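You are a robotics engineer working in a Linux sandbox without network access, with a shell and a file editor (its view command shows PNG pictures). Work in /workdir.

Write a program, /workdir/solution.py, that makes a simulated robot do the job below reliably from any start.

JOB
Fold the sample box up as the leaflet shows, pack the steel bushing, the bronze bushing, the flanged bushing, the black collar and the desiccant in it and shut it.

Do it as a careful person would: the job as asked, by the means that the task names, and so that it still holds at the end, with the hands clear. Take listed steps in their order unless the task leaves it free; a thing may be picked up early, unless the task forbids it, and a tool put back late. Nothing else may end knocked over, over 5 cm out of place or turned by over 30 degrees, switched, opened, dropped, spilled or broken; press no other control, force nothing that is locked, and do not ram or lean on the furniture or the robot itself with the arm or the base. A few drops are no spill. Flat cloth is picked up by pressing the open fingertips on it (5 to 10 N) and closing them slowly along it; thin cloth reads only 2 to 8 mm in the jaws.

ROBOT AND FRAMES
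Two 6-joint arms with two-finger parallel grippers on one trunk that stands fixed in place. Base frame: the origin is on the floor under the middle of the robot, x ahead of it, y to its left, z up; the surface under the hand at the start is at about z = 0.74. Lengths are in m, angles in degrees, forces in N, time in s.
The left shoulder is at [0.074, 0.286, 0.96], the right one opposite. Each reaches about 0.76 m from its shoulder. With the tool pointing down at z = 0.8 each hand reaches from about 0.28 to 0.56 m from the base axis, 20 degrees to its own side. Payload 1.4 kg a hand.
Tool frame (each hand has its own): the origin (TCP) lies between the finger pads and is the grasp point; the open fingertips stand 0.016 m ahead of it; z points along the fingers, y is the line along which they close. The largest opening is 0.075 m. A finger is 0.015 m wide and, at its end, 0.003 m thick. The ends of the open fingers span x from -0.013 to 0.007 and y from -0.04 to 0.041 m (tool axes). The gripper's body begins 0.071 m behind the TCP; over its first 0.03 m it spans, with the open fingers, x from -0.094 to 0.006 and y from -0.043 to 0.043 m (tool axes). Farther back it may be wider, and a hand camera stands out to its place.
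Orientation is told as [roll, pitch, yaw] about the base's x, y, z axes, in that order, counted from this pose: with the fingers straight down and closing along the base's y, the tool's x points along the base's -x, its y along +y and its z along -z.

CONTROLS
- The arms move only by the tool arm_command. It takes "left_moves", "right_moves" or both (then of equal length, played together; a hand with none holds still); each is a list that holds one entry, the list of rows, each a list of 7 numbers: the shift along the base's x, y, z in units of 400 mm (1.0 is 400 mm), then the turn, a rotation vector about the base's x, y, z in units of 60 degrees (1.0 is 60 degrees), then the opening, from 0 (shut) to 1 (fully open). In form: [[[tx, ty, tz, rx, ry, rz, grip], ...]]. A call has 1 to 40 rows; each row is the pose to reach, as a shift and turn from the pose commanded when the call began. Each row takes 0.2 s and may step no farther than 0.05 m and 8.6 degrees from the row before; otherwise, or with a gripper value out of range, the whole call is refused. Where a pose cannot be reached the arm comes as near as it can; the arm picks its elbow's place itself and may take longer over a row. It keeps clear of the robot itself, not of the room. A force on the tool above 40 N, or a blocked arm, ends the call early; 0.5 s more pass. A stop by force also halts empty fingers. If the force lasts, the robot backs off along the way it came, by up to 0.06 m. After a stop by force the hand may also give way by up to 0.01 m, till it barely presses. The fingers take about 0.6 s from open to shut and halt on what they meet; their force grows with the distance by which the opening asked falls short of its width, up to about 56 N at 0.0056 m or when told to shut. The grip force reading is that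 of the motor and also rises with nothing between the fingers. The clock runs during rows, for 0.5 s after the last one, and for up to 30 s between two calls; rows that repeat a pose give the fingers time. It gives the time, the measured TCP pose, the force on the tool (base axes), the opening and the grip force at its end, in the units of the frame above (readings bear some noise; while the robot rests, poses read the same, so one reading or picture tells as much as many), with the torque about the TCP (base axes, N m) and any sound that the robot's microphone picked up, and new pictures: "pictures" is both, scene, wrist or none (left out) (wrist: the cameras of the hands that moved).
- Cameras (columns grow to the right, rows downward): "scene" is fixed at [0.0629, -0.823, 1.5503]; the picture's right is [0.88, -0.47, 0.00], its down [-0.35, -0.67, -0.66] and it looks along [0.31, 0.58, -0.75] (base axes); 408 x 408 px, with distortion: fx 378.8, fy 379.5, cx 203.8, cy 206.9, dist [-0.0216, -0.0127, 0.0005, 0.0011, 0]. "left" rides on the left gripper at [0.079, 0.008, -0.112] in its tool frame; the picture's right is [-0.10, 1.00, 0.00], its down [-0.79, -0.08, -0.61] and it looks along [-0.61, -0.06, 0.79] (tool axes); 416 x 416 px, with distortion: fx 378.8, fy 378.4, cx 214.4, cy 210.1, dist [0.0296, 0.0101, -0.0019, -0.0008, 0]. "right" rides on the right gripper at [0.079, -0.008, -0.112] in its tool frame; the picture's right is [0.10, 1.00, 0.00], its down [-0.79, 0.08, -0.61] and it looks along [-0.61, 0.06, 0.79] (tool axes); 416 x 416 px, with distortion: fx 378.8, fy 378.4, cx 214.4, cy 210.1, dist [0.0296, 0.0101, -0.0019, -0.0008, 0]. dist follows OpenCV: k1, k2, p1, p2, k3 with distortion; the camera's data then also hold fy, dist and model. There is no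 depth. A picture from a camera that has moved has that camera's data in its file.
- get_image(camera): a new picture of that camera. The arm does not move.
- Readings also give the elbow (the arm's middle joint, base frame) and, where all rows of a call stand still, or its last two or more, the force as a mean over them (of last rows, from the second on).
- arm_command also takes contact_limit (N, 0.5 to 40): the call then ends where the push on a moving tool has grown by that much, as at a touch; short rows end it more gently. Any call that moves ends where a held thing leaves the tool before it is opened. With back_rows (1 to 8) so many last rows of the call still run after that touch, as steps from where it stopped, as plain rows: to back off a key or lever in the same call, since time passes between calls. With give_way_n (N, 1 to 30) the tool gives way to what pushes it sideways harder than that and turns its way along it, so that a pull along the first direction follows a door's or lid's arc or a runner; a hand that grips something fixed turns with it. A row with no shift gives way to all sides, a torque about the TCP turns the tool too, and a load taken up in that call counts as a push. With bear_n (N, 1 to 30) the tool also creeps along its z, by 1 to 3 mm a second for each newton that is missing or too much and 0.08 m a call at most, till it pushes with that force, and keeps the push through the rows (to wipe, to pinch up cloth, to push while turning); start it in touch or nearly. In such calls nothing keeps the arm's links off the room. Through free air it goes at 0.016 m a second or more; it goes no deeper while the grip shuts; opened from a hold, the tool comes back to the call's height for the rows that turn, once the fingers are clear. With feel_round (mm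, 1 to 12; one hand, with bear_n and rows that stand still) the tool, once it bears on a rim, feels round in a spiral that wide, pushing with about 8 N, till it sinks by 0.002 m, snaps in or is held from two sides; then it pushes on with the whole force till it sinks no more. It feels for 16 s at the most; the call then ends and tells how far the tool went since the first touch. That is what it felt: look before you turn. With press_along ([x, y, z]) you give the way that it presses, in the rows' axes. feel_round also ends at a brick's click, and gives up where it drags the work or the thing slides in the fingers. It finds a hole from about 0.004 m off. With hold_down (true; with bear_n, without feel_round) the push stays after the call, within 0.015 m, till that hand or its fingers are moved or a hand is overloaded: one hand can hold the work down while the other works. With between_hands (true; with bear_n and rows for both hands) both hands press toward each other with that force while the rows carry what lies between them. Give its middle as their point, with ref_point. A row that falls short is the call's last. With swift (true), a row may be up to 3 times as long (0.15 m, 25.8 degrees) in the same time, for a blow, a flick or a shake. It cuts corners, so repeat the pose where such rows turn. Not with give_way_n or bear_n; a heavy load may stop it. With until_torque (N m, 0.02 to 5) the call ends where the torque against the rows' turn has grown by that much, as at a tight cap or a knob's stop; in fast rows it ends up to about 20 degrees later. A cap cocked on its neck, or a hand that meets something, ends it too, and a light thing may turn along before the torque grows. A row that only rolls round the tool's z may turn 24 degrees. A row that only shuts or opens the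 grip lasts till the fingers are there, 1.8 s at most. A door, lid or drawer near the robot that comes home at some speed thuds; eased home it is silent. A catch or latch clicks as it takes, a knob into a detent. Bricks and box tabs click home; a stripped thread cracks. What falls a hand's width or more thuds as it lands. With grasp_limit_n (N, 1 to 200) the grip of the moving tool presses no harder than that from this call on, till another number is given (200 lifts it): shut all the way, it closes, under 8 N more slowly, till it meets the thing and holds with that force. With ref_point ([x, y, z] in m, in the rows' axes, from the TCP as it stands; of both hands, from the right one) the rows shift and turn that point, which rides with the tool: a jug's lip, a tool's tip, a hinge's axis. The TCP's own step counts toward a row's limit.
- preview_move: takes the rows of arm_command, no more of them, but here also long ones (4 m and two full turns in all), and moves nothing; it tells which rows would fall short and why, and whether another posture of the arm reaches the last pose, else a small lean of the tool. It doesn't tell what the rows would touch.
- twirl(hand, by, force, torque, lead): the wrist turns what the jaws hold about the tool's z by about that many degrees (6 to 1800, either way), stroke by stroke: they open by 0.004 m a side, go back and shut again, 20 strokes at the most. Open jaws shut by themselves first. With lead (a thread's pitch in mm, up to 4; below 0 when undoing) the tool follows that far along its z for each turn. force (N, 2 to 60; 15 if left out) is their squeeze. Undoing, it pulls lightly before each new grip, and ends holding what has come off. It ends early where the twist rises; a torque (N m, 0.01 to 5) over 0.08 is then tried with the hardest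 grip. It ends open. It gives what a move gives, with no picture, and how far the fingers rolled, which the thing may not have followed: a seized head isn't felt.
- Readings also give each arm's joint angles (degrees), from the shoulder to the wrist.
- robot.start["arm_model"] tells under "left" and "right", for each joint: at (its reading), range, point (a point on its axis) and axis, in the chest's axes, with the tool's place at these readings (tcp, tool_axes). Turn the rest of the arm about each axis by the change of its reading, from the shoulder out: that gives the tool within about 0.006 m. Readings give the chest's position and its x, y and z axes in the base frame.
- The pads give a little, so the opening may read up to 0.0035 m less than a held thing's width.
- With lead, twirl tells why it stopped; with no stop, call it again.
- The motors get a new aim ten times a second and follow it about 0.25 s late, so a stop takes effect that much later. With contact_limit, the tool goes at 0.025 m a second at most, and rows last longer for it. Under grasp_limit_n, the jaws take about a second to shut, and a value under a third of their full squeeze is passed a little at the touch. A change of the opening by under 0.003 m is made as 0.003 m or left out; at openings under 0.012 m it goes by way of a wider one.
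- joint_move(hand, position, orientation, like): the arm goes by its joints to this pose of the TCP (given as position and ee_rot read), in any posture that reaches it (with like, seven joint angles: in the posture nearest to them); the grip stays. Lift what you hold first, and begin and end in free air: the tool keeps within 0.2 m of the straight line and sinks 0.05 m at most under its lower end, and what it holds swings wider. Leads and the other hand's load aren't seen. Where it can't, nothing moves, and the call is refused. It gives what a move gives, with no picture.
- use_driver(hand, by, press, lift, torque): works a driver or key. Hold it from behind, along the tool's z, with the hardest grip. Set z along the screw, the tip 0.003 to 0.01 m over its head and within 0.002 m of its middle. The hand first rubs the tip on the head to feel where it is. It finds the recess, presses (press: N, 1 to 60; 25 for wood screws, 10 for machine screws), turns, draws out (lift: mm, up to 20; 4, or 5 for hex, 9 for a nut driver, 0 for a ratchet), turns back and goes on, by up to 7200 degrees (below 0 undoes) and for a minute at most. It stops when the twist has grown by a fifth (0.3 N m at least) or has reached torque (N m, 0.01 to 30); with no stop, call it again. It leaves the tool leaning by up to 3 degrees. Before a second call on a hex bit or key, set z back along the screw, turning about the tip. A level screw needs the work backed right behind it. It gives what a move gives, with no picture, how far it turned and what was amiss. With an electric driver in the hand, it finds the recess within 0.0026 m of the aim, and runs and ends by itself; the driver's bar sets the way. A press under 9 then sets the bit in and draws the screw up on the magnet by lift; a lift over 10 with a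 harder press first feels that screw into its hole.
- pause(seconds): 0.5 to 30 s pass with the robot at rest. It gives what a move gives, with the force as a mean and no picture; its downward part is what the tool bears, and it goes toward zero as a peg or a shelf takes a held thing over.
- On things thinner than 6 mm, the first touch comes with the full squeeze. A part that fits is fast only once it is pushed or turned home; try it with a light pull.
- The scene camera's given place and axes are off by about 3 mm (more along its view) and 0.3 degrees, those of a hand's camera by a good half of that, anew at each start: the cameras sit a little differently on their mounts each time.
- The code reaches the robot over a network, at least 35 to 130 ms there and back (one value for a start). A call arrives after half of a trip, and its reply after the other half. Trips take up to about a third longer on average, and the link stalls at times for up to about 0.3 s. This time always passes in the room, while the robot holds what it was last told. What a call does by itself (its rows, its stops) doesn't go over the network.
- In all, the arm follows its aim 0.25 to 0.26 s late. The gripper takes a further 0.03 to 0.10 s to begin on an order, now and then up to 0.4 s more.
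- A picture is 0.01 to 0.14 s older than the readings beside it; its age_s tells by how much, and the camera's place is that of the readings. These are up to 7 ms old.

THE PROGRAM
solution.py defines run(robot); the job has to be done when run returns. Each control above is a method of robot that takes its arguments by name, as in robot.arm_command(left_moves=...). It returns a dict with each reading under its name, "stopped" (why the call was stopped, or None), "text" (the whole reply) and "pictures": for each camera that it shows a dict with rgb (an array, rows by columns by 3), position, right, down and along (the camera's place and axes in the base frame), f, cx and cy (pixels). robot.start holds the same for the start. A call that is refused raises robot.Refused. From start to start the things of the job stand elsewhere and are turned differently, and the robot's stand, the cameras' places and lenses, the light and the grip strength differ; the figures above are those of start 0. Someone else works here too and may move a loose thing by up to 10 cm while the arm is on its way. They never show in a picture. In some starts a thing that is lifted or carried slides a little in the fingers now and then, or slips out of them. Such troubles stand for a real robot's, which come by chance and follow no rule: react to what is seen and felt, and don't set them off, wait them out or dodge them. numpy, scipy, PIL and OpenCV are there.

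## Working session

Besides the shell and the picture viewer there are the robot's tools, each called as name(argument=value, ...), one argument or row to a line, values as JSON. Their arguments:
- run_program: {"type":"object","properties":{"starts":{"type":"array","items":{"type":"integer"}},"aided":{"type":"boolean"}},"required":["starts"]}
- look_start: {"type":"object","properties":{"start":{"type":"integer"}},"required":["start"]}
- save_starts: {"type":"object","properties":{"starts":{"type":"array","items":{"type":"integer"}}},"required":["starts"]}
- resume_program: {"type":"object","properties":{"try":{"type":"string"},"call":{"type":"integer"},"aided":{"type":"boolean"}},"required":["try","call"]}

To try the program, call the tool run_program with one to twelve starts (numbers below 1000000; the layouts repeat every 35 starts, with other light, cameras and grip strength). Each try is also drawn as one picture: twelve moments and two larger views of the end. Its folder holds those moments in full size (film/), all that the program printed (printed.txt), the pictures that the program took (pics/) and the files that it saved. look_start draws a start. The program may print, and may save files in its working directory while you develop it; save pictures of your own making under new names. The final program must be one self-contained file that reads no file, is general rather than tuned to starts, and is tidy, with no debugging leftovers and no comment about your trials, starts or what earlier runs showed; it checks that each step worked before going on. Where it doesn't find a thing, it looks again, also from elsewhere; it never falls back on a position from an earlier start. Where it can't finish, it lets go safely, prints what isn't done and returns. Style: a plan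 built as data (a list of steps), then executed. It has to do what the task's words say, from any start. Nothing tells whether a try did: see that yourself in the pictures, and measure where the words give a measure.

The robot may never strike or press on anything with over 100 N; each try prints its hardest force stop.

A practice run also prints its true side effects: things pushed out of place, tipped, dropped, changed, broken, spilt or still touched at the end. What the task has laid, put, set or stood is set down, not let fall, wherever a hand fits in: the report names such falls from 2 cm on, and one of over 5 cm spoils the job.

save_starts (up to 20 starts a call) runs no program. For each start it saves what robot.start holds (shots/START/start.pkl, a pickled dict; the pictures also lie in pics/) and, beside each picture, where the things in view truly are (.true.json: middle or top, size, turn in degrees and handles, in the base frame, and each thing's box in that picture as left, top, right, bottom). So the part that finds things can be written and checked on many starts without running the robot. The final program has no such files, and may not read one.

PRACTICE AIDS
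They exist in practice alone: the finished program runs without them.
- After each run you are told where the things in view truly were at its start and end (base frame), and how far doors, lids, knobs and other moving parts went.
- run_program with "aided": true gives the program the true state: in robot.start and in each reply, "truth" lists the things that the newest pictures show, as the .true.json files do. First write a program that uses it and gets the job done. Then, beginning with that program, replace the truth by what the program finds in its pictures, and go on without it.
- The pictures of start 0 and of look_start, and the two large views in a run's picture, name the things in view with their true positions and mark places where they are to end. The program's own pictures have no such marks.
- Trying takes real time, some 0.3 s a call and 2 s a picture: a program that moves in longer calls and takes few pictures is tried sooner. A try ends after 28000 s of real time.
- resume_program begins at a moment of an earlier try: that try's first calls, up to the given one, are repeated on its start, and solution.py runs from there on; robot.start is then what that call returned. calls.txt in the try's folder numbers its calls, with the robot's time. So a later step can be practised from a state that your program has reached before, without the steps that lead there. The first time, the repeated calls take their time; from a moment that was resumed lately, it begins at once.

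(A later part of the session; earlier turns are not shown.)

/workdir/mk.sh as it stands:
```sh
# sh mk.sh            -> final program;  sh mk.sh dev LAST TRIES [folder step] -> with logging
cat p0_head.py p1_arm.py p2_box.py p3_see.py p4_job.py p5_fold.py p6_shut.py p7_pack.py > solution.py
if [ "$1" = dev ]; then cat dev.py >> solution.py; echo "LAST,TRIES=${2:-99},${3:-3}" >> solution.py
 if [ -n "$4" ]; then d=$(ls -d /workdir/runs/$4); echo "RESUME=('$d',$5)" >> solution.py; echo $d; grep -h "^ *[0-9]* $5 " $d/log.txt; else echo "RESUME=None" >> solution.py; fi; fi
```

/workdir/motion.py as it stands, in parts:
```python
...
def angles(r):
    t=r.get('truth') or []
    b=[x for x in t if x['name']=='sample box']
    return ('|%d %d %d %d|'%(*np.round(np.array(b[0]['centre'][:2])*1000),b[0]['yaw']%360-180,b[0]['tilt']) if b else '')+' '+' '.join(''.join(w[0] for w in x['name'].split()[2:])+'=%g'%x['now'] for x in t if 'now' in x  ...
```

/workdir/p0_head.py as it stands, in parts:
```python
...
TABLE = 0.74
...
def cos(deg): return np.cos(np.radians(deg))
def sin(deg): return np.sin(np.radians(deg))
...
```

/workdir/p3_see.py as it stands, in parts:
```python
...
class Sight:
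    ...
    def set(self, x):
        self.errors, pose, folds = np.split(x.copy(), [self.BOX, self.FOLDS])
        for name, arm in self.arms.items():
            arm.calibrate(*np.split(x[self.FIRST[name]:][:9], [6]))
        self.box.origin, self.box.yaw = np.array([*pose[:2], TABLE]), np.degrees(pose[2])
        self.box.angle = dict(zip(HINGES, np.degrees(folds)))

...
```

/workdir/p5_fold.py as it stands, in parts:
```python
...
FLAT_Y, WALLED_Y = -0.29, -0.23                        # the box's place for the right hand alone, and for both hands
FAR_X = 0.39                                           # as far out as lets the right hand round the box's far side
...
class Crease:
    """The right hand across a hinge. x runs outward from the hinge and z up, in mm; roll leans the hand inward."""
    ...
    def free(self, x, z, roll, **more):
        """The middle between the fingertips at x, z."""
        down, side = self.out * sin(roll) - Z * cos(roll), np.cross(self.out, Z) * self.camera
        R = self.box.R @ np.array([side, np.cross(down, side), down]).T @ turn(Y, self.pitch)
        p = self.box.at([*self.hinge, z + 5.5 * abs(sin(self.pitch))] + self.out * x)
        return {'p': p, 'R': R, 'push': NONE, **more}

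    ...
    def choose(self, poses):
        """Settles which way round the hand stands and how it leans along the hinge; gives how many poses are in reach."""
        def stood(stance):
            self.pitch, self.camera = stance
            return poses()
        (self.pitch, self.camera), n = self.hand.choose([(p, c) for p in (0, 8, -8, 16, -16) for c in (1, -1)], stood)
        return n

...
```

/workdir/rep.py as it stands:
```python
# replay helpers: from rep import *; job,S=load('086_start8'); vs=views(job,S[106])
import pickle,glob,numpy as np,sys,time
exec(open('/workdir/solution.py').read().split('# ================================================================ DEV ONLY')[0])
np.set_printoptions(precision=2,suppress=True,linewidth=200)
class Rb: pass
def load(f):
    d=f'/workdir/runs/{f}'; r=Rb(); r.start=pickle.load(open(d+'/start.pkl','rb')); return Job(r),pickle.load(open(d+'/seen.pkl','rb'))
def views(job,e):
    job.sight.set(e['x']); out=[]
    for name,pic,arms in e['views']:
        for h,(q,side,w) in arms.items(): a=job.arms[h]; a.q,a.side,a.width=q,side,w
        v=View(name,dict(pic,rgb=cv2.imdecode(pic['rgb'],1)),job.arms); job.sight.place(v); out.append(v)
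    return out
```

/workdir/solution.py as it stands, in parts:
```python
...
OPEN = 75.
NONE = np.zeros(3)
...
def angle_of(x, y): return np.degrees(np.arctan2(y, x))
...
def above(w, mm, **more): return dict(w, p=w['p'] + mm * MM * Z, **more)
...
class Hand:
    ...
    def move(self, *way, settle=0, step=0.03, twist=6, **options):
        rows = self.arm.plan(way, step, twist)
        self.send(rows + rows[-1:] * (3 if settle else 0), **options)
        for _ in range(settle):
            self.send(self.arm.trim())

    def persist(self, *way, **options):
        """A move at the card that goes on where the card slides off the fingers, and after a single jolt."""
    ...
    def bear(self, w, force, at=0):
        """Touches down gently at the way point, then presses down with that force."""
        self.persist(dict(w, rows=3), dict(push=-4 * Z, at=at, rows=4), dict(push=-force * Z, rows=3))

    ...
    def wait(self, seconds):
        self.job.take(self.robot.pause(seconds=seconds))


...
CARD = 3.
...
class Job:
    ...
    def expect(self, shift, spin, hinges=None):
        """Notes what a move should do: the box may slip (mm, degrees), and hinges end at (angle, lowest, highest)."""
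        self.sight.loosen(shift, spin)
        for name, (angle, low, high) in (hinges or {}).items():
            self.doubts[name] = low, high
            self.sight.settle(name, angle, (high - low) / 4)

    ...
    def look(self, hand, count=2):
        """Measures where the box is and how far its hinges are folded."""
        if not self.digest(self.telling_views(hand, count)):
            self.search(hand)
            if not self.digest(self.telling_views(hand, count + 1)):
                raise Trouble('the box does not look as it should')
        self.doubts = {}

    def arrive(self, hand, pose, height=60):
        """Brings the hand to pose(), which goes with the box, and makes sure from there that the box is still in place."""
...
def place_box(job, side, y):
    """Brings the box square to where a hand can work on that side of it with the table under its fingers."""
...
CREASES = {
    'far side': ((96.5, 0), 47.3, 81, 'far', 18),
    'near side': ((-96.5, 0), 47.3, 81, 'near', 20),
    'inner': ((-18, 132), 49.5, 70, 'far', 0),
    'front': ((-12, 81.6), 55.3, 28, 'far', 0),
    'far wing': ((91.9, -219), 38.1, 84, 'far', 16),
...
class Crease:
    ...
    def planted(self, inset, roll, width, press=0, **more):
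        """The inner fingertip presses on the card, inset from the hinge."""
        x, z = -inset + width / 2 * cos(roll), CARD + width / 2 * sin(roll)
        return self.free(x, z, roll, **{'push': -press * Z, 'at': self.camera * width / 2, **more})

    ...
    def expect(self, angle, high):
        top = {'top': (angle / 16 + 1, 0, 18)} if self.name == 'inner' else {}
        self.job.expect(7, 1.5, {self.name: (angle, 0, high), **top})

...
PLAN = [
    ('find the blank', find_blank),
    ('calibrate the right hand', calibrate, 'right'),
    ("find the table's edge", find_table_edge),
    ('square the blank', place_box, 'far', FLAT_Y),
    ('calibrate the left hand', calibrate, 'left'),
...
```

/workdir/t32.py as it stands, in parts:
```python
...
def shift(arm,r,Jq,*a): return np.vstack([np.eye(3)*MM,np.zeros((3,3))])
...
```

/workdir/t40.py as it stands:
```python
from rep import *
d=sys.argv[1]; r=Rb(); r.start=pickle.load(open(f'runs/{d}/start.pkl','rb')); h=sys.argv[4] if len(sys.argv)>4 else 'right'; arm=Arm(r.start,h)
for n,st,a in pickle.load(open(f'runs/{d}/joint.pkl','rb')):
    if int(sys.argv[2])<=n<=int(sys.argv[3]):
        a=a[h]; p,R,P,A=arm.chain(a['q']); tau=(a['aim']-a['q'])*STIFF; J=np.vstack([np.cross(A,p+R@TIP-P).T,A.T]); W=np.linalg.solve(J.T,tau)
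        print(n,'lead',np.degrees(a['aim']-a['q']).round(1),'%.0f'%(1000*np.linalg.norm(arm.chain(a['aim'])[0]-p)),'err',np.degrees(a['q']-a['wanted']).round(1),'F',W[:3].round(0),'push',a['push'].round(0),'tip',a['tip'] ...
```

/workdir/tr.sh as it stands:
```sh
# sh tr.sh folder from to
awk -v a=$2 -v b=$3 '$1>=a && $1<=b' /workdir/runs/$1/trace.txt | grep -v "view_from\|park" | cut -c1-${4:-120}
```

```bash
cd /workdir && cat > t41.py <<'EOF'
# how far can the pinch lean? per crease and calibration
from rep import *
for d in ('091_start4','091_start43','091_start0','091_start3'):
    job,S=load(d); job.sight.set(S[-1]['x']); box=job.box; box.yaw=0; out=[]
    for name,y,x in (('far side',FLAT_Y,0),('near side',FLAT_Y,0),('near side',FLAT_Y,.432),('inner',FLAT_Y,0),('far wing',WALLED_Y,0),('near wing',WALLED_Y,0),('near wing',WALLED_Y,.432),('flap',WALLED_Y,0)):
        box.origin=np.array([x or FAR_X+job.right.arm.shift[0],y,TABLE]); c=Crease(job,name); radius=c.length*0.58 if name!='inner' else 8
        lean=lambda a:c.free(-radius*sin(a),radius*cos(a),a); rolls=np.arange(0,73,3)
        n=c.choose(lambda:[lean(a) for a in rolls]); out.append('%s %d(p%d c%d)'%(name,rolls[n-1],c.pitch,c.camera))
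    print(d,(job.right.arm.shift*1000).round(),*out)
EOF
sh mk.sh; python3 t41.py
```

```text
091_start4 [-25.   0.   2.] far side 57(p16 c1) near side 42(p0 c1) near side 33(p0 c1) inner 60(p0 c-1) far wing 63(p0 c-1) near wing 48(p16 c-1) near wing 36(p16 c-1) flap 63(p0 c1)
091_start43 [-6.  4.  1.] far side 57(p16 c1) near side 45(p0 c1) near side 36(p0 c1) inner 60(p0 c-1) far wing 63(p0 c-1) near wing 48(p16 c-1) near wing 42(p16 c-1) flap 63(p0 c1)
091_start0 [-3.  3.  1.] far side 57(p16 c1) near side 45(p0 c1) near side 39(p0 c1) inner 60(p0 c-1) far wing 63(p0 c-1) near wing 51(p16 c-1) near wing 42(p16 c-1) flap 63(p0 c1)
091_start3 [-5.  2.  3.] far side 57(p16 c1) near side 45(p0 c1) near side 39(p0 c1) inner 60(p0 c-1) far wing 63(p0 c-1) near wing 51(p16 c-1) near wing 42(p16 c-1) flap 63(p0 c1)
```

```bash
cd /workdir && for d in 091_start43 091_start3 091_start0 091_start19; do a=$(grep "12 crease" runs/$d/log.txt | awk '{print $NF}'); b=$(grep "13 raise" runs/$d/log.txt | awk '{print $NF}'); echo == $d; sh tr.sh $d $a $b 300 | grep -v "arrive\|slide" | sed 's/|[^|]*| .*fbe=[0-9]*/ /; s/^\([0-9]*\) [0-9]* r /\1 /; s/ns=.*fbe=[0-9]*//' | awk '{print}' | sed 's/\(ns\|fs\|nfe\|ffe\|nbe\|fbe\)=[-0-9]* \?//g' | cut -c1-100; done | head -5; sh tr.sh 091_start43 1 2000 300 | grep -m3 "top="
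```

```text
== 091_start43
395 pinch:321/jaws:316 [95 -3 38] w2.5 g28 [-2  0  4]  
408 prise:1144 [-19 157  27] w63.9 g0 [-1  0  2]  
409 prise:1144 [-19 157  28] w63.9 g0 [ 4  2 -2]  
410 prise:1146/bear:266 [-20 157  15] w63.5 g0 [ 2 -1 27]  
412 1069 r prise:1149 [-18 150  22] w55.2 g10 [ 2  6 20] |385 -284 0.3 0| top=8 in=7 ns=81 nfe=82 nbe=82 fs=76 ffe=82 fbe=81
413 1073 r prise:1149 [-18 147  25] w54.9 g9 [ 2  6 20] |385 -284 0.3 0| top=11 in=10 ns=81 nfe=82 nbe=82 fs=76 ffe=82 fbe=81
414 1077 r prise:1149 [-18 145  27] w53.6 g9 [ 2  6 19] |385 -285 0.3 0| top=13 in=13 ns=81 nfe=82 nbe=82 fs=76 ffe=82 fbe=81
```

```bash
cd /workdir && cat > ts.sh <<'EOF'
# sh ts.sh folder step [grep-v] : compact trace of one plan step
a=$(grep "^ *[0-9]* $2 .* call" runs/$1/log.txt | awk '{print $NF}'); b=$(grep "^ *[0-9]* $(($2+1)) .*call" runs/$1/log.txt | awk '{print $NF}')
echo == $1; sh tr.sh $1 $a ${b:-99999} 300 | grep -v "arrive\|slide\|drag${3:+\\|$3}" | sed "s/ \(${HIDE:-nbe\|fbe}\)=[-0-9]*//g; s/^\([0-9]*\) [0-9]* /\1 /; s/:[0-9]*//g; s/  */ /g" | cut -c1-120
EOF
for d in 091_start43 091_start0 091_start19; do HIDE='ns\|fs\|nfe\|ffe\|nbe\|fbe' sh ts.sh $d 12; done
```

```text
== 091_start43
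395 r pinch/jaws [95 -3 38] w2.5 g28 [-2 0 4] |399 -290 0.7 0|
408 r prise [-19 157 27] w63.9 g0 [-1 0 2] |385 -288 0.3 0|
409 r prise [-19 157 28] w63.9 g0 [ 4 2 -2] |385 -288 0.3 0|
410 r prise/bear [-20 157 15] w63.5 g0 [ 2 -1 27] |385 -288 0.3 0|
411 r prise [-20 154 15] w55.8 g14 [ 2 1 26] |385 -284 0.3 0|
412 r prise [-18 150 22] w55.2 g10 [ 2 6 20] |385 -284 0.3 0| top=8 in=7
413 r prise [-18 147 25] w54.9 g9 [ 2 6 20] |385 -284 0.3 0| top=11 in=10
414 r prise [-18 145 27] w53.6 g9 [ 2 6 19] |385 -285 0.3 0| top=13 in=13
415 r prise [-18 144 28] w47.1 g14 [ 0 7 21] |386 -286 0.6 0| top=13 in=17
416 r prise [-20 138 29] w45.3 g5 [-1 6 27] |390 -290 2.6 0| top=12 in=24
417 r prise [-19 135 30] w44.6 g1 [-3 7 27] |392 -290 3.2 0| top=11 in=30
418 r prise [ -9 169 83] w75.0 g0 [1 0 0] |393 -292 3.9 0| in=11
428 r bend [-18 156 18] w75.0 g0 [ 1 -1 4] |393 -292 3.9 0| in=11
429 r bend [-18 156 18] w75.0 g0 [5 3 0] |393 -292 3.9 0| in=11
430 r bend [-16 162 30] w17.7 g32 [ 0 1 12] |393 -294 3.4 0| top=4 in=27
431 r bend [-17 163 35] w13.9 g29 [-3 -2 7] |393 -294 3.4 0| top=9 in=29
432 r bend [-16 161 36] w13.9 g29 [4 4 7] |393 -294 3.4 0| top=9 in=29
433 r bend [-16 157 44] w9.6 g29 [1 0 4] |393 -294 3.4 0| top=12 in=38
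434 r bend [-17 152 49] w6.5 g29 [3 0 2] |393 -294 3.4 0| top=13 in=49
436 r bend [-17 150 50] w5.9 g28 [3 1 4] |393 -294 3.4 0| top=12 in=54
437 r bend [-16 141 92] w49.9 g0 [-1 0 -2] |394 -306 3.7 0| top=2 in=28
448 r pinch/jaws [96 -3 39] w2.5 g28 [0 0 4] |396 -307 3.8 0| top=2 in=28
461 r bend [-20 151 20] w67.9 g0 [0 0 1] |387 -289 0.3 0| top=2 in=28
462 r bend [-18 152 22] w67.9 g0 [-4 -1 0] |387 -289 0.3 0| top=2 in=28
463 r bend [-19 142 19] w2.2 g54 [-2 -2 9] |387 -285 1.0 0| top=9 in=76
464 r bend [ -9 108 30] w2.2 g32 [-7 0 22] |400 -295 3.7 0| fr=13 top=45 in=85
466 r bend [-13 133 20] w2.2 g33 [-2 -2 9] |398 -293 2.7 0| top=21 in=64
467 r bend [-15 140 92] w50.5 g0 [ 0 1 -2] |396 -297 2.1 0| top=21 in=49
== 091_start0
67 l carry/travel [ 49 251 60] w61.9 g0 [-3 3 1] |381 -292 -11.3 0| 
68 l carry/travel [ 53 248 62] w61.9 g0 [-7 7 0] |381 -292 -11.3 0| 
70 l clear_the_way/carry [ 55 241 34] w61.9 g0 [ 1 -1 2] |381 -292 -11.3 0| 
71 l clear_the_way/carry [ 53 242 30] w61.9 g0 [-6 5 1] |381 -292 -11.3 0| 
72 l pinch/jaws [ 52 242 28] w37.2 g36 [-6 6 0] |381 -292 -11.3 0| 
73 l pinch/jaws [ 52 242 28] w37.2 g36 [-6 6 1] |381 -292 -11.3 0| 
74 l carry/travel [-152 427 62] w37.2 g36 [ 3 -2 -2] |381 -292 -11.4 0| 
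75 l carry/travel [-151 428 63] w37.2 g36 [ 1 -2 -3] |381 -292 -11.4 0| 
76 l clear_the_way/carry [-157 430 30] w37.2 g36 [0 0 1] |381 -292 -11.4 0| 
77 l clear_the_way/carry [-155 429 33] w37.2 g36 [ 0 -1 -4] |381 -292 -11.4 0| 
78 l clear_the_way/carry [-157 431 25] w37.2 g36 [-1 -1 7] |381 -292 -11.4 0| 
79 l carry/jaws [-158 431 23] w58.1 g0 [-1 -1 3] |381 -292 -11.4 0| 
80 l clear_the_way/carry [-149 430 70] w58.1 g0 [-1 1 -4] |381 -292 -11.4 0| 
88 r prise [119 4 27] w61.2 g0 [ 1 -1 2] |381 -292 -11.3 0| 
89 r prise [120 1 24] w61.2 g0 [-1 0 2] |381 -292 -11.3 0| 
90 r prise/bear [118 3 12] w60.4 g0 [-2 1 25] |381 -292 -11.3 0| 
91 r prise [117 4 13] w54.3 g16 [ 4 -1 20] |383 -292 -11.3 0| 
92 r prise [110 3 17] w53.6 g12 [ 6 -2 16] |383 -292 -11.3 0|
93 r prise [109 3 20] w53.2 g10 [ 6 -1 14] |383 -292 -11.3 0|
94 r prise [105 3 20] w42.2 g0 [ 4 0 11] |382 -292 -11.3 0|
95 r prise [139 4 79] w74.9 g0 [-5 1 2] |381 -292 -11.1 0|
104 r bend [119 2 15] w71.8 g0 [0 1 2] |381 -292 -11.1 0|
105 r bend [119 0 15] w71.8 g0 [-4 -1 3] |381 -292 -11.1 0|
106 r bend [126 2 15] w0.0 g18 [ 0 0 10] |372 -291 -10.5 1| 
108 r bend [126 2 15] w0.0 g19 [ 2 1 10] |372 -291 -10.5 1| 
109 r bend [111 2 91] w50.2 g0 [5 0 0] |363 -292 -9.6 0|
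134 r bend [121 -2 16] w71.1 g0 [0 1 2] |384 -290 -3.2 0|
135 r bend [120 -2 16] w71.1 g0 [-6 0 2] |384 -290 -3.2 0|
136 r bend [129 -1 16] w0.0 g27 [2 0 8] |372 -291 -1.9 1| 
138 r bend [129 0 16] w0.0 g26 [4 1 7] |372 -291 -1.9 1| 
139 r bend [111 2 90] w49.8 g0 [6 1 0] |377 -292 -2.5 0|
163 r prise [119 0 24] w60.4 g0 [-2 1 1] |393 -286 1.0 0|
164 r prise [120 -1 24] w60.4 g0 [ 0 0 -2] |393 -286 1.0 0|
165 r prise/bear [116 -1 12] w60.0 g0 [-5 1 26] |393 -286 1.0 0|
166 r prise [117 0 13] w55.9 g14 [ 3 1 20] |394 -286 1.0 0|
167 r prise [110 1 18] w54.7 g10 [ 6 0 15] |394 -286 0.8 0|
168 r prise [107 2 19] w42.6 g0 [ 4 0 12] |389 -286 1.3 0|
169 r prise [141 -1 81] w74.9 g0 [-5 0 1] |388 -286 1.5 0|
178 r bend [120 2 15] w71.8 g0 [0 0 4] |388 -286 1.5 0|
179 r bend [120 3 15] w71.8 g0 [-8 -1 3] |388 -286 1.5 0|
180 r bend [125 3 23] w22.8 g32 [ 2 0 14] |384 -287 1.9 0|
181 r bend [126 2 27] w17.9 g32 [-1 0 10] |384 -287 2.0 0|
182 r bend [126 2 32] w14.4 g30 [0 0 4] |384 -287 2.0 0|
183 r bend [124 3 37] w11.8 g32 [6 1 4] |384 -287 2.0 0|
184 r bend [117 2 45] w7.6 g30 [4 1 3] |384 -287 2.1 0|
186 r bend [115 2 47] w6.5 g29 [3 1 2] |384 -287 2.1 0|
187 r bend [109 2 92] w49.8 g0 [6 1 1] |376 -288 2.5 0|
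211 r bend [115 1 15] w68.8 g0 [0 0 2] |386 -289 1.8 0|
212 r bend [113 0 15] w68.8 g0 [-6 0 2] |386 -289 1.8 0|
213 r bend [100 1 15] w2.3 g34 [ 0 0 11] |386 -290 2.4 0|
214 r bend [72 0 12] w10.3 g38 [-7 -2 23] |369 -293 2.4 0|
216 r bend [101 -4 18] w2.3 g31 [-4 0 3] |389 -293 2.1 0|
217 r bend [105 0 89] w50.2 g0 [ 0 0 -2] |387 -294 2.5 0|
226 r sweep [87 1 35] w74.9 g0 [ 0 -1 2] |387 -294 2.4 0|
227 r sweep [90 2 37] w74.9 g0 [ 2 0 -2] |387 -294 2.4 0|
228 r sweep/bear [84 2 24] w74.5 g0 [ 0 -1 21] |387 -294 2.4 0|
229 r sweep [58 3 16] w17.1 g1 [ 4 -1 10] |382 -294 2.9 0|
231 r sweep [94 0 91] w74.9 g0 [-1 1 -2] |381 -294 2.8 0|
242 r prise [-123 -1 30] w63.1 g0 [1 0 1] |381 -294 2.9 0|
243 r prise [-115 -1 33] w63.1 g0 [ 0 -1 -3] |381 -294 2.9 0|
244 r prise/bear [-126 3 19] w62.7 g0 [ 3 0 22] |381 -294 2.9 0|
245 r prise [-123 2 18] w52.8 g15 [-4 0 26] |378 -294 2.9 0|
246 r prise [-117 2 24] w52.4 g11 [-8 -1 24] |378 -294 3.0 0|
247 r prise [-114 2 26] w52.1 g10 [-7 -1 24] |378 -294 3.0 0|
248 r prise [-112 2 28] w50.5 g10 [-8 1 25] |379 -294 3.0 0|
249 r prise [-112 3 28] w43.7 g6 [-7 0 23] |379 -294 3.0 0|
250 r prise [-109 2 29] w43.7 g6 [-7 2 22] |379 -294 3.0 0|
251 r prise [-107 3 30] w42.2 g16 [-8 0 21] |379 -294 2.9 0|
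252 r prise [-120 -4 85] w74.9 g0 [2 1 0] |380 -294 2.9 0|
262 r bend [-120 0 22] w71.8 g0 [-1 -1 6] |381 -293 2.7 0|
263 r bend [-116 1 22] w71.8 g0 [-2 -1 -1] |382 -293 2.7 0|
264 r bend [-118 2 30] w24.3 g30 [-5 -3 19] |385 -291 2.8 0|
265 r bend [-113 1 43] w12.2 g28 [-2 0 7] |385 -291 2.9 0|
266 r bend [-103 0 53] w4.2 g21 [0 0 1] |383 -292 3.2 0|
267 r bend [-59 0 40] w2.3 g30 [-4 0 6] |380 -293 3.5 0|
269 r bend [-102 0 55] w2.3 g30 [ 1 -1 2] |374 -292 3.2 0|
270 r bend [-96 -5 95] w50.2 g0 [ 0 0 -1] |375 -292 3.2 0|
291 r pinch/jaws [95 0 36] w2.3 g24 [1 0 4] |376 -292 3.0 0|
305 r sweep [-88 1 40] w74.9 g0 [0 0 1] |390 -289 1.0 0|
306 r sweep [-88 2 41] w74.9 g0 [ 4 -1 -2] |390 -289 1.0 0|
307 r sweep/bear [-88 0 31] w74.5 g0 [ 0 -1 20] |390 -289 1.0 0|
308 r sweep [-66 0 22] w20.5 g4 [-4 -2 20] |388 -289 1.0 0|
310 r sweep [-84 0 92] w74.9 g0 [ 0 0 -2] |388 -289 1.0 0|
321 r fold_ear [ -99 -105 40] w40.3 g0 [1 0 2] |388 -289 0.9 0|
322 r fold_ear [ -98 -105 44] w40.3 g0 [-1 0 -3] |388 -289 0.9 0|
323 r pinch/jaws [ -98 -105 45] w1.9 g56 [-1 1 1] |383 -289 1.3 0|
324 r fold_ear [-78 -54 42] w2.3 g56 [ 3 -1 2] |384 -290 2.9 0|
326 r fold_ear [-66 -80 43] w2.3 g56 [-2 2 7] |384 -290 3.2 0|
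327 r fold_ear [-60 -80 100] w23.9 g0 [ 0 1 -1] |384 -291 3.0 0|
338 r fold_ear [-105 108 37] w39.9 g0 [1 0 2] |384 -291 3.0 0|
339 r fold_ear [-104 109 41] w39.9 g0 [ 2 1 -2] |384 -291 3.0 0|
340 r pinch/jaws [-105 109 42] w2.3 g56 [2 1 0] |380 -290 3.6 0|
341 r fold_ear [-75 62 46] w2.3 g56 [3 2 4] |384 -294 1.0 1|
343 r fold_ear [-68 85 43] w2.3 g56 [-4 -3 6] |383 -294 1.0 0|
344 r fold_ear [-62 84 99] w24.3 g0 [-1 -1 -1] |383 -294 1.1 0|
354 r fold_ear [ 101 -116 36] w39.5 g0 [1 0 2] |383 -294 1.1 0|
355 r fold_ear [ 101 -116 37] w39.5 g0 [ 4 -1 -2] |383 -294 1.1 0|
356 r pinch/jaws [ 99 -116 38] w2.3 g56 [ 2 -1 0] |387 -292 -0.0 1|
357 r fold_ear [ 71 -50 39] w2.3 g56 [5 0 6] |387 -292 -0.6 0|
359 r fold_ear [ 57 -77 38] w2.3 g56 [-1 1 6] |387 -292 -0.6 0|
360 r fold_ear [ 63 -79 94] w24.3 g0 [-1 1 -1] |387 -292 -0.6 0|
370 r fold_ear [101 121 41] w39.5 g0 [2 1 2] |387 -292 -0.6 0|
371 r fold_ear [102 119 41] w39.5 g0 [4 1 0] |387 -292 -0.6 0|
372 r pinch/jaws [100 119 39] w2.3 g56 [4 1 1] |390 -293 -0.6 1|
373 r fold_ear [67 55 36] w2.3 g56 [4 1 6] |389 -293 1.5 0|
375 r fold_ear [55 81 38] w2.3 g56 [0 0 6] |389 -293 1.5 0|
376 r fold_ear [64 83 99] w24.3 g0 [ 0 0 -1] |389 -293 1.5 0|
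== 091_start19
352 r prise [-15 157 27] w63.9 g0 [1 0 2] |390 -287 -2.9 0|
353 r prise [-17 154 28] w63.9 g0 [ 4 2 -1] |390 -287 -2.9 0|
354 r prise/bear [-18 156 15] w63.6 g0 [ 0 -2 25] |390 -287 -2.9 0|
355 r prise [-19 152 14] w54.3 g12 [ 2 2 27] |390 -283 -2.9 0|
356 r prise [-17 148 20] w53.7 g10 [ 2 6 19] |390 -283 -2.9 0| top=8 in=7
357 r prise [-17 146 22] w53.1 g13 [ 2 5 20] |390 -283 -2.9 0| top=10 in=10
358 r prise [-17 144 23] w52.8 g11 [ 1 7 20] |390 -283 -2.9 0| top=13 in=13
359 r prise [-18 142 24] w52.2 g9 [ 2 7 20] |390 -283 -2.7 0| top=17 in=15
360 r prise [-19 140 24] w49.5 g8 [ 0 6 25] |390 -284 -2.7 0| top=21 in=16
361 r prise [-19 139 24] w46.8 g8 [ 1 7 25] |390 -284 -2.7 0| top=21 in=21
362 r prise [ -9 167 82] w75.0 g0 [ 1 0 -1] |390 -286 -2.7 0| top=6 in=5
371 r bend [-16 155 18] w75.0 g0 [1 0 3] |390 -286 -2.7 0| top=6 in=5
372 r bend [-18 153 18] w75.0 g0 [-4 -2 1] |390 -286 -2.7 0| top=6 in=5
373 r bend [-16 158 26] w22.2 g32 [ 2 2 15] |391 -289 -2.7 0| top=9 in=18
374 r bend [-17 159 35] w15.3 g32 [-1 0 8] |391 -289 -2.7 0| top=16 in=21
375 r bend [-16 158 36] w15.0 g30 [4 4 6] |391 -289 -2.7 0| top=17 in=21
376 r bend [-16 153 44] w9.3 g31 [2 2 6] |391 -289 -2.7 0| top=20 in=33
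377 r bend [-17 144 51] w5.1 g31 [4 1 4] |391 -289 -2.7 0| top=20 in=50
379 r bend [-17 141 54] w2.1 g40 [4 1 3] |391 -283 -2.4 0| top=18 in=66
380 r bend [-12 137 92] w50.4 g0 [ 0 1 -1] |391 -296 -2.4 0| top=9 in=37
389 r bend [-15 150 31] w51.0 g0 [0 0 2] |391 -296 -2.4 0| top=9 in=37
390 r bend [-18 148 29] w51.0 g0 [-5 -1 1] |391 -296 -2.4 0| top=9 in=37
391 r bend [-25 140 23] w2.1 g50 [1 0 5] |388 -291 -2.9 0| top=16 in=70
392 r bend [-24 116 11] w2.1 g50 [-4 4 11] |387 -298 -3.5 0| top=21 in=123
394 r bend [-23 133 21] w2.1 g49 [-3 -2 9] |387 -299 -3.9 0| top=5 in=81
395 r bend [-14 139 92] w49.8 g0 [-1 0 -2] |387 -302 -3.9 0| top=6 in=73
```

```bash
cd /workdir; sed -i 's/"^ \*\[0-9\]\* \$2 \.\* call"/"^ *[0-9][0-9]* $2 [a-z].* call"/; s/"^ \*\[0-9\]\* \$((\$2+1)) \.\*call"/"^ *[0-9][0-9]* $(($2+1)) [a-z].*call"/' ts.sh; cat ts.sh | head -3; sh ts.sh 091_start33 14 'travel\|hold_base\|pinch/jaws \[-\?9' | head -36
```

```text
# sh ts.sh folder step [grep-v] : compact trace of one plan step
a=$(grep "^ *[0-9][0-9]* $2 [a-z].* call" runs/$1/log.txt | awk '{print $NF}'); b=$(grep "^ *[0-9][0-9]* $(($2+1)) [a-z].*call" runs/$1/log.txt | awk '{print $NF}')
echo == $1; sh tr.sh $1 $a ${b:-99999} 300 | grep -v "arrive\|slide\|drag${3:+\\|$3}" | sed "s/ \(${HIDE:-nbe\|fbe}\)=[-0-9]*//g; s/^\([0-9]*\) [0-9]* /\1 /; s/:[0-9]*//g; s/  */ /g" | cut -c1-120
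== 091_start33
516 r pinch/jaws [98 -1 36] w2.3 g27 [-3 1 1] |398 -300 0.8 0| fr=37 top=4 in=82 ns=79 nfe=83 fs=89 ffe=85
530 r pinch/jaws [98 1 39] w2.3 g26 [2 1 4] |433 -232 1.0 0| fr=36 top=4 in=82 ns=79 nfe=83 fs=90 ffe=86
539 r pinch/jaws [-97 -1 39] w2.6 g22 [0 1 1] |428 -231 1.5 0| fr=35 top=4 in=82 ns=89 nfe=85 fs=80 ffe=82
555 l lock_front/roll_in [-66 99 68] w71.6 g0 [-2 4 3] |428 -231 1.5 0| fr=35 top=4 in=82 ns=81 nfe=83 fs=80 ffe=82
556 l lock_front/roll_in [-65 98 70] w71.6 g0 [-1 1 -2] |428 -231 1.5 0| fr=35 top=4 in=82 ns=81 nfe=83 fs=80 ffe=82
557 l lock_front/roll_in [-67 69 90] w71.9 g1 [-3 8 2] |428 -231 1.5 0| fr=81 top=4 in=82 ns=80 nfe=88 fs=78 ffe=87
558 l lock_front/roll_in [-66 73 83] w43.6 g1 [0 2 2] |428 -231 1.5 0| fr=90 top=4 in=82 ns=80 nfe=90 fs=78 ffe=90
559 l lock_front/roll_in [-68 57 75] w37.6 g0 [-4 7 3] |428 -231 1.6 0| fr=90 top=5 in=88 ns=80 nfe=90 fs=79 ffe=91
560 l lock_front/roll_in [-70 46 72] w37.6 g0 [-2 3 5] |428 -231 1.6 0| fr=91 top=6 in=97 ns=80 nfe=91 fs=80 ffe=91
561 l lock_front/roll_in [-70 48 66] w33.0 g3 [ 2 -4 8] |428 -231 1.6 0| fr=91 top=8 in=107 ns=82 nfe=91 fs=82 ffe=91
562 l lock_front/roll_in [-68 54 65] w26.1 g9 [ 1 -6 8] |428 -231 1.6 0| fr=90 top=8 in=116 ns=83 nfe=90 fs=83 ffe=90
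563 l lock_front/roll_in [-68 59 64] w14.5 g34 [ 2 -4 10] |428 -231 1.6 0| fr=90 top=20 in=126 ns=86 nfe=90 fs=86 ffe=90
564 l let_go [-66 57 64] w30.4 g0 [-1 0 0] |428 -231 1.4 0| fr=88 top=10 in=120 ns=86 nfe=89 fs=86 ffe=89
565 l let_go [-89 58 116] w30.4 g0 [ 0 2 -2] |428 -231 1.6 0| fr=52 top=6 in=84 ns=81 nfe=83 fs=80 ffe=89
566 r let_go [-16 -57 22] w15.5 g0 [-1 0 7] |428 -231 1.6 0| fr=52 top=6 in=83 ns=81 nfe=83 fs=80 ffe=89
567 r let_go [-10 -90 68] w15.8 g0 [ 0 0 -1] |427 -232 1.6 0| fr=52 top=6 in=82 ns=81 nfe=83 fs=80 ffe=89
581 r pinch/jaws [97 0 38] w2.3 g26 [0 1 4] |429 -232 1.4 0| fr=51 top=6 in=82 ns=81 nfe=83 fs=89 ffe=87
590 r pinch/jaws [-98 2 40] w2.3 g23 [0 1 2] |424 -231 2.1 0| fr=50 top=6 in=82 ns=90 nfe=87 fs=80 ffe=83
606 l lock_front/roll_in [-66 94 78] w71.9 g0 [-3 3 3] |424 -231 2.1 0| fr=50 top=6 in=82 ns=81 nfe=83 fs=80 ffe=82
607 l lock_front/roll_in [-65 94 78] w71.9 g0 [-1 2 1] |424 -231 2.1 0| fr=50 top=6 in=82 ns=81 nfe=83 fs=80 ffe=82
608 l lock_front/roll_in [-66 66 93] w72.3 g1 [-2 8 2] |424 -231 2.1 0| fr=85 top=6 in=82 ns=80 nfe=88 fs=78 ffe=88
609 l lock_front/roll_in [-66 72 85] w43.6 g1 [1 2 1] |424 -231 2.1 0| fr=91 top=6 in=82 ns=80 nfe=91 fs=78 ffe=91
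610 l lock_front/roll_in [-68 56 75] w38.0 g0 [-4 6 3] |424 -231 2.1 0| fr=90 top=6 in=87 ns=80 nfe=90 fs=78 ffe=90
611 l lock_front/roll_in [-70 46 72] w35.6 g3 [-4 9 5] |424 -231 2.1 0| fr=90 top=7 in=99 ns=80 nfe=90 fs=80 ffe=90
612 l lock_front/roll_in [-69 48 66] w32.7 g4 [ 0 -2 8] |424 -231 2.1 0| fr=90 top=9 in=106 ns=82 nfe=91 fs=82 ffe=91
613 l lock_front/roll_in [-68 54 65] w24.1 g11 [-1 -2 9] |424 -231 2.1 0| fr=90 top=10 in=116 ns=83 nfe=90 fs=83 ffe=90
614 l lock_front/roll_in [-68 58 64] w14.5 g30 [ 0 -2 9] |424 -231 2.1 0| fr=90 top=20 in=125 ns=86 nfe=90 fs=86 ffe=90
615 l let_go [-66 57 67] w30.4 g0 [ 2 -5 0] |424 -231 2.1 0| fr=87 top=10 in=118 ns=86 nfe=89 fs=86 ffe=89
616 l let_go [-91 57 119] w30.4 g0 [ 1 0 -2] |424 -231 2.1 0| fr=52 top=7 in=83 ns=81 nfe=83 fs=80 ffe=89
617 r let_go [-15 -58 22] w15.5 g0 [-1 0 8] |424 -231 2.1 0| fr=52 top=7 in=83 ns=81 nfe=83 fs=80 ffe=89
618 r let_go [-11 -91 68] w15.8 g0 [-1 0 -1] |423 -233 2.1 0| fr=52 top=7 in=82 ns=81 nfe=83 fs=80 ffe=89
632 r pinch/jaws [96 0 37] w2.3 g29 [-2 0 4] |424 -233 2.1 0| fr=51 top=7 in=82 ns=81 nfe=83 fs=90 ffe=87
641 r pinch/jaws [-97 1 41] w2.3 g23 [-1 1 3] |419 -231 2.7 0| fr=51 top=7 in=82 ns=90 nfe=87 fs=80 ffe=83
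657 l lock_front/roll_in [-67 94 76] w71.6 g0 [-2 2 2] |419 -231 2.7 0| fr=51 top=7 in=82 ns=81 nfe=83 fs=80 ffe=82
658 l lock_front/roll_in [-66 93 78] w71.6 g0 [ 0 0 -3] |419 -231 2.7 0| fr=51 top=7 in=82 ns=81 nfe=83 fs=80 ffe=82
```

```bash
cd /workdir && cat > x_top.py <<'EOF'
def lever(self,G,angles,inset=8,press=24,hold=8):
    hand, L, start = self.hand, self.length, self.start
    touch = (L * cos(start) + inset) * cos(3) - (L * sin(start) - CARD) * sin(3)
    level = -3
    wide = lambda up: above(self.planted(inset, level, touch + 7, grip=touch + 7), up)
    def lifted(angle):
        corner, up = np.array([inset + L * cos(angle), L * sin(angle) - CARD]), L * sin(start)
        width = np.sqrt(corner @ corner - up ** 2)
        push = -press * (Z + 0.15 * self.box.R @ self.out)
        return self.planted(inset, angle_of(*corner) - angle_of(width, up), width, push=push, rows=4)
    n = self.choose(lambda: [wide(60), wide(0)] + [lifted(a) for a in angles]) - 2
    self.job.arrive(hand, lambda: wide(18))
    hand.move(wide(10), settle=1)
    self.job.expect(7,1.5,{'top':(10,0,40),'inner':(5,0,30)})
    hand.bear(wide(3), press, self.camera * touch / 4)
    hand.persist(dict(p=self.planted(inset, level, touch)['p'], grip=0, rows=3), dict(rows=2), grasp_limit_n=G)
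    for angle in angles[:max(n, 2)]:
        hand.persist(lifted(angle), dict(rows=hold))
        if hand.arm.width < (inset+L*cos(angle/2))*0.85: break
    hand.wait(8)
    hand.persist(self.planted(inset, 8, OPEN, press, grip=OPEN, ramp=True, rows=8), dict(push=NONE, rows=2),
                 above(self.planted(inset, 0, OPEN), 60))
CREASES['inner']=((-24,128.6),52.9,70,'far',0)
def exp(job):
    place_box(job,'far',FLAT_Y)
    c=Crease(job,'inner'); lever(c,11,np.arange(14,33,6),hold=12); job.look(job.right)
    c=Crease(job,'inner'); lever(c,8,np.arange(c.start+12,76,6)); job.look(job.right)
PLAN[12]=('exp',exp)
EOF
sh mk.sh dev 12 1 091_start0 12; cat x_top.py >> solution.py
```

```text
/workdir/runs/091_start0
  12 1 calibrate the right hand call 9 
 986 12 crease the inner wall call 381 
```

resume_program(
  try="091_start0",
  call=381,
  aided=true,
)

```text
start 0: the program ran to its end; ended at 1122 s after 46 calls; force stops 0; side effects: none; picture: runs/093_start0/film.png
truly, at the start (base frame, m): sample box middle [0.381, -0.292, 0.741], turned 169.0 degrees; steel bushing middle [0.461, 0.037, 0.75], turned -98.0 degrees; sample box inside top [0.381, -0.293, 0.743], turned 169.0 degrees; bronze bushing middle [0.49, -0.059, 0.75], turned 61.0 degrees; flanged bushing middle [0.338, 0.009, 0.75], turned -151.0 degrees; black collar middle [0.26, 0.018, 0.748], turned 171.0 degrees; desiccant middle [0.666, -0.082, 0.75], turned -46.0 degrees; sample box back wall middle [0.361, -0.395, 0.741], turned to -0.0 degrees (shut 90.0, open 0.0); sample box front wall middle [0.402, -0.189, 0.741], turned to -0.0 degrees (shut 90.0, open 0.0); sample box right side middle [0.264, -0.268, 0.741], turned to 0.0 degrees (shut 90.0, open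 0.0); sample box left side middle [0.499, -0.315, 0.741], turned to 0.0 degrees (shut 90.0, open 0.0); sample box wall top middle [0.407, -0.162, 0.741], turned to -0.0 degrees (shut 90.0, open 0.0); sample box right back ear middle [0.243, -0.371, 0.741], turned to 0.0 degrees (shut 90.0, open 0.0); sample box left back ear middle [0.478, -0.418, 0.741], turned to 0.0 degrees (shut 90.0, open 0.0); sample box right front ear middle [0.285, -0.163, 0.741], turned to -0.0 degrees (shut 90.0, open 0.0); sample box inner wall middle [0.412, -0.136, 0.741], turned to 0.0 degrees (shut 90.0, open 0.0)
truly, at the end (base frame, m): sample box middle [0.389, -0.293, 0.742], turned -178.0 degrees; steel bushing middle [0.461, 0.037, 0.75], turned -98.0 degrees; sample box inside top [0.389, -0.295, 0.743], turned -178.0 degrees; bronze bushing middle [0.321, 0.162, 0.75], turned 73.0 degrees; flanged bushing middle [0.338, 0.009, 0.75], turned -151.0 degrees; black collar middle [0.26, 0.018, 0.748], turned 171.0 degrees; desiccant middle [0.666, -0.082, 0.75], turned -46.0 degrees; sample box left front ear middle [0.461, -0.207, 0.772], turned to 78.4 degrees (shut 90.0, open 0.0); sample box inner wall middle [0.384, -0.137, 0.754], turned to 4.6 degrees (shut 90.0, open 0.0); sample box front wall middle [0.386, -0.188, 0.742], turned to -1.1 degrees (shut 90.0, open 0.0); sample box wall top middle [0.385, -0.161, 0.743], turned to 21.3 degrees (shut 90.0, open 0.0); sample box right front ear middle [0.315, -0.213, 0.77], turned to 81.7 degrees (shut 90.0, open 0.0); sample box left side middle [0.491, -0.29, 0.765], turned to 76.0 degrees (shut 90.0, open 0.0); sample box right side middle [0.288, -0.296, 0.765], turned to 80.6 degrees (shut 90.0, open 0.0); sample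 box left back ear middle [0.468, -0.373, 0.771], turned to 81.0 degrees (shut 90.0, open 0.0); sample box right back ear middle [0.317, -0.378, 0.769], turned to 81.5 degrees (shut 90.0, open 0.0)
truly, parts that move: sample box back wall turns from 90 (shut) to 0 (open) degrees: -0 at the start, -1.1 to 0.9 on the way, 0.1 at the end; sample box front wall turns from 90 (shut) to 0 (open) degrees: -0 at the start, -1.1 to 0.9 on the way, -1.1 at the end; sample box right side turns from 90 (shut) to 0 (open) degrees: 0 at the start, 0 to 90 on the way, 80.6 at the end; sample box left side turns from 90 (shut) to 0 (open) degrees: 0 at the start, 0 to 91.3 on the way, 76 at the end; sample box wall top turns from 90 (shut) to 0 (open) degrees: -0 at the start, -0.1 to 50.6 on the way, 21.3 at the end; sample box right back ear turns from 90 (shut) to 0 (open) degrees: 0 at the start, -1.1 to 138.3 on the way, 81.5 at the end; sample box left back ear turns from 90 (shut) to 0 (open) degrees: 0 at the start, -1.3 to 137.3 on the way, 81 at the end; sample box right front ear turns from 90 (shut) to 0 (open) degrees: -0 at the start, -1 to 138.4 on the way, 81.7 at the end
t1122 cpu2 |389 -293 1.6 0| top=21 in=5 ns=81 nfe=82 nbe=82 fs=76 ffe=78 fbe=81
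```

```bash
cd /workdir && sed -i 's/grep -h "^ \*\[0-9\]\* \$5 "/grep -h "^ *[0-9][0-9]* $5 [a-z].*call"/' mk.sh; grep see runs/093_start0/log.txt; HIDE='ns\|fs\|nfe\|ffe\|nbe\|fbe' sh ts.sh 093_start0 12
```

```text
 995   see#0 r1 mis0.01  d-2,-2,-0.3
1046   see#1 r2 mis0.02  d-2,-2,-0.2 at 388,-292,1 top=1~5/6 in=4~6/-0 fs=80~1/76
1053   see#2 r1 mis0.01  d-2,-1,-0.2
1120   see#3 r2 mis0.02  d-2,-2,-0.3 at 388,-293,1 top=14~5/21 in=10~6/5 nbe=85~3/82 fs=80~1/76 ffe=82~2/78
== 093_start0
387 r exp/lever [-26 157 26] w68.0 g0 [ 1 -1 2] |389 -293 1.5 0|
388 r exp/lever [-27 156 27] w68.0 g0 [-2 -2 0] |389 -293 1.5 0|
389 r lever/bear [-26 157 16] w67.6 g0 [ 2 -3 24] |389 -293 1.5 0|
390 r exp/lever [-27 154 15] w60.0 g10 [ 2 3 26] |389 -290 1.5 0|
391 r exp/lever [-24 150 23] w57.0 g9 [ 1 5 21] |389 -291 1.5 0| top=8 in=8
392 r exp/lever [-23 147 26] w56.6 g7 [ 1 6 20] |389 -291 1.5 0| top=11 in=10
393 r exp/lever [-23 146 28] w54.0 g8 [ 1 8 20] |389 -291 1.5 0| top=14 in=13
394 r exp/lever [-23 144 29] w50.9 g8 [-1 6 21] |389 -291 1.5 0| top=18 in=14
396 r exp/lever [-21 165 83] w74.9 g0 [ 0 -1 -1] |389 -292 1.5 0| top=6
406 r exp/lever [-26 155 24] w69.2 g0 [1 0 2] |389 -292 1.5 0| top=6
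407 r exp/lever [-27 154 25] w69.2 g0 [-1 0 -3] |389 -292 1.5 0| top=6
408 r lever/bear [-26 155 16] w68.4 g0 [ 2 -4 26] |389 -292 1.5 0| top=6
409 r exp/lever [-25 155 16] w64.2 g6 [ 0 0 26] |388 -290 1.6 0| top=6
410 r exp/lever [-24 149 22] w59.7 g9 [ 2 6 20] |388 -290 1.6 0| top=12 in=5
411 r exp/lever [-24 147 25] w58.9 g6 [ 2 6 20] |388 -290 1.6 0| top=15 in=9
412 r exp/lever [-24 145 27] w56.2 g8 [ 1 7 19] |389 -290 1.6 0| top=18 in=12
413 r exp/lever [-23 142 30] w55.9 g6 [ 0 8 20] |389 -290 1.6 0| top=23 in=13
414 r exp/lever [-25 139 30] w52.8 g8 [ 0 5 27] |389 -291 1.6 0| top=28 in=14
415 r exp/lever [-24 138 31] w49.4 g7 [ 1 6 26] |389 -291 1.6 0| top=33 in=13
416 r exp/lever [-22 134 33] w49.0 g6 [ 0 7 25] |389 -291 1.6 0| top=38 in=13
417 r exp/lever [-21 131 34] w46.7 g10 [-1 8 23] |389 -293 1.5 0| top=40 in=15
418 r exp/lever [-21 127 35] w46.7 g9 [-1 9 23] |389 -293 1.5 0| top=46 in=16
419 r exp/lever [-21 124 35] w46.7 g9 [-1 9 20] |389 -293 1.5 0| top=51 in=17
421 r exp/lever [-17 165 84] w74.9 g0 [-1 0 0] |389 -293 1.6 0| top=21 in=5
```

```bash
cd /workdir && awk '{for(i=1;i<=NF;i++) if($i ~ /^ffe=/ && $i!=l){l=$i; print $1,$4,$5,$6,$7,$8,l}}' runs/093_start0/trace.txt; python3 t40.py 093_start0 410 419 | cut -c1-200 | sed 's/err.*F/F/'
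```

```text
383 arrive:927/travel:297 [-28 155 32] w68.0 ffe=82
399 view_from:874/travel:297 [-13 106 113] w74.9 ffe=81
424 view_from:874/travel:297 [ -6 104 109] ffe=78
410 lead [-1.5  4.3  2.9 -3.4  3.6 -2.4] 46 F [ -3.  -8. -20.] push [  0.  -4. -24.] tip [-24. 151.   5.] goal [-24. 150.   7.]
411 lead [-1.4  4.4  2.8 -2.8  5.5 -2.9] 51 F [ -3.  -7. -20.] push [  0.  -4. -24.] tip [-24. 149.   7.] goal [-24. 149.  10.]
412 lead [-1.6  4.4  2.7 -2.2  7.4 -3.8] 56 F [ -1.  -8. -20.] push [  0.  -4. -24.] tip [-24. 149.  10.] goal [-24. 148.  12.]
413 lead [-1.5  4.5  2.7 -2.2  9.4 -4.2] 61 F [ -1.  -7. -21.] push [  0.  -4. -24.] tip [-23. 147.  12.] goal [-24. 147.  15.]
414 lead [-1.4  6.   3.  -3.  11.8 -4.5] 75 F [  1.  -7. -28.] push [  0.  -4. -24.] tip [-25. 146.  13.] goal [-24. 146.  17.]
415 lead [-1.5  5.8  2.8 -3.  14.2 -5.2] 80 F [  0.  -7. -27.] push [  0.  -4. -24.] tip [-25. 147.  14.] goal [-24. 144.  19.]
416 lead [-1.8  5.9  2.4 -3.5 15.4 -6. ] 84 F [  3.  -9. -27.] push [  0.  -4. -24.] tip [-23. 145.  16.] goal [-24. 142.  21.]
417 lead [-1.9  5.4  1.6 -3.5 17.  -6.2] 85 F [  6. -11. -25.] push [  0.  -4. -24.] tip [-23. 143.  18.] goal [-24. 140.  23.]
418 lead [-1.8  5.3  1.3 -4.6 18.4 -6.4] 89 F [  5. -11. -25.] push [  0.  -4. -24.] tip [-22. 141.  19.] goal [-24. 138.  24.]
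419 lead [-1.7  4.9  1.  -5.6 18.6 -6.3] 88 F [  5. -12. -24.] push [  0.  -4. -24.] tip [-23. 138.  20.] goal [-24. 135.  25.]
```

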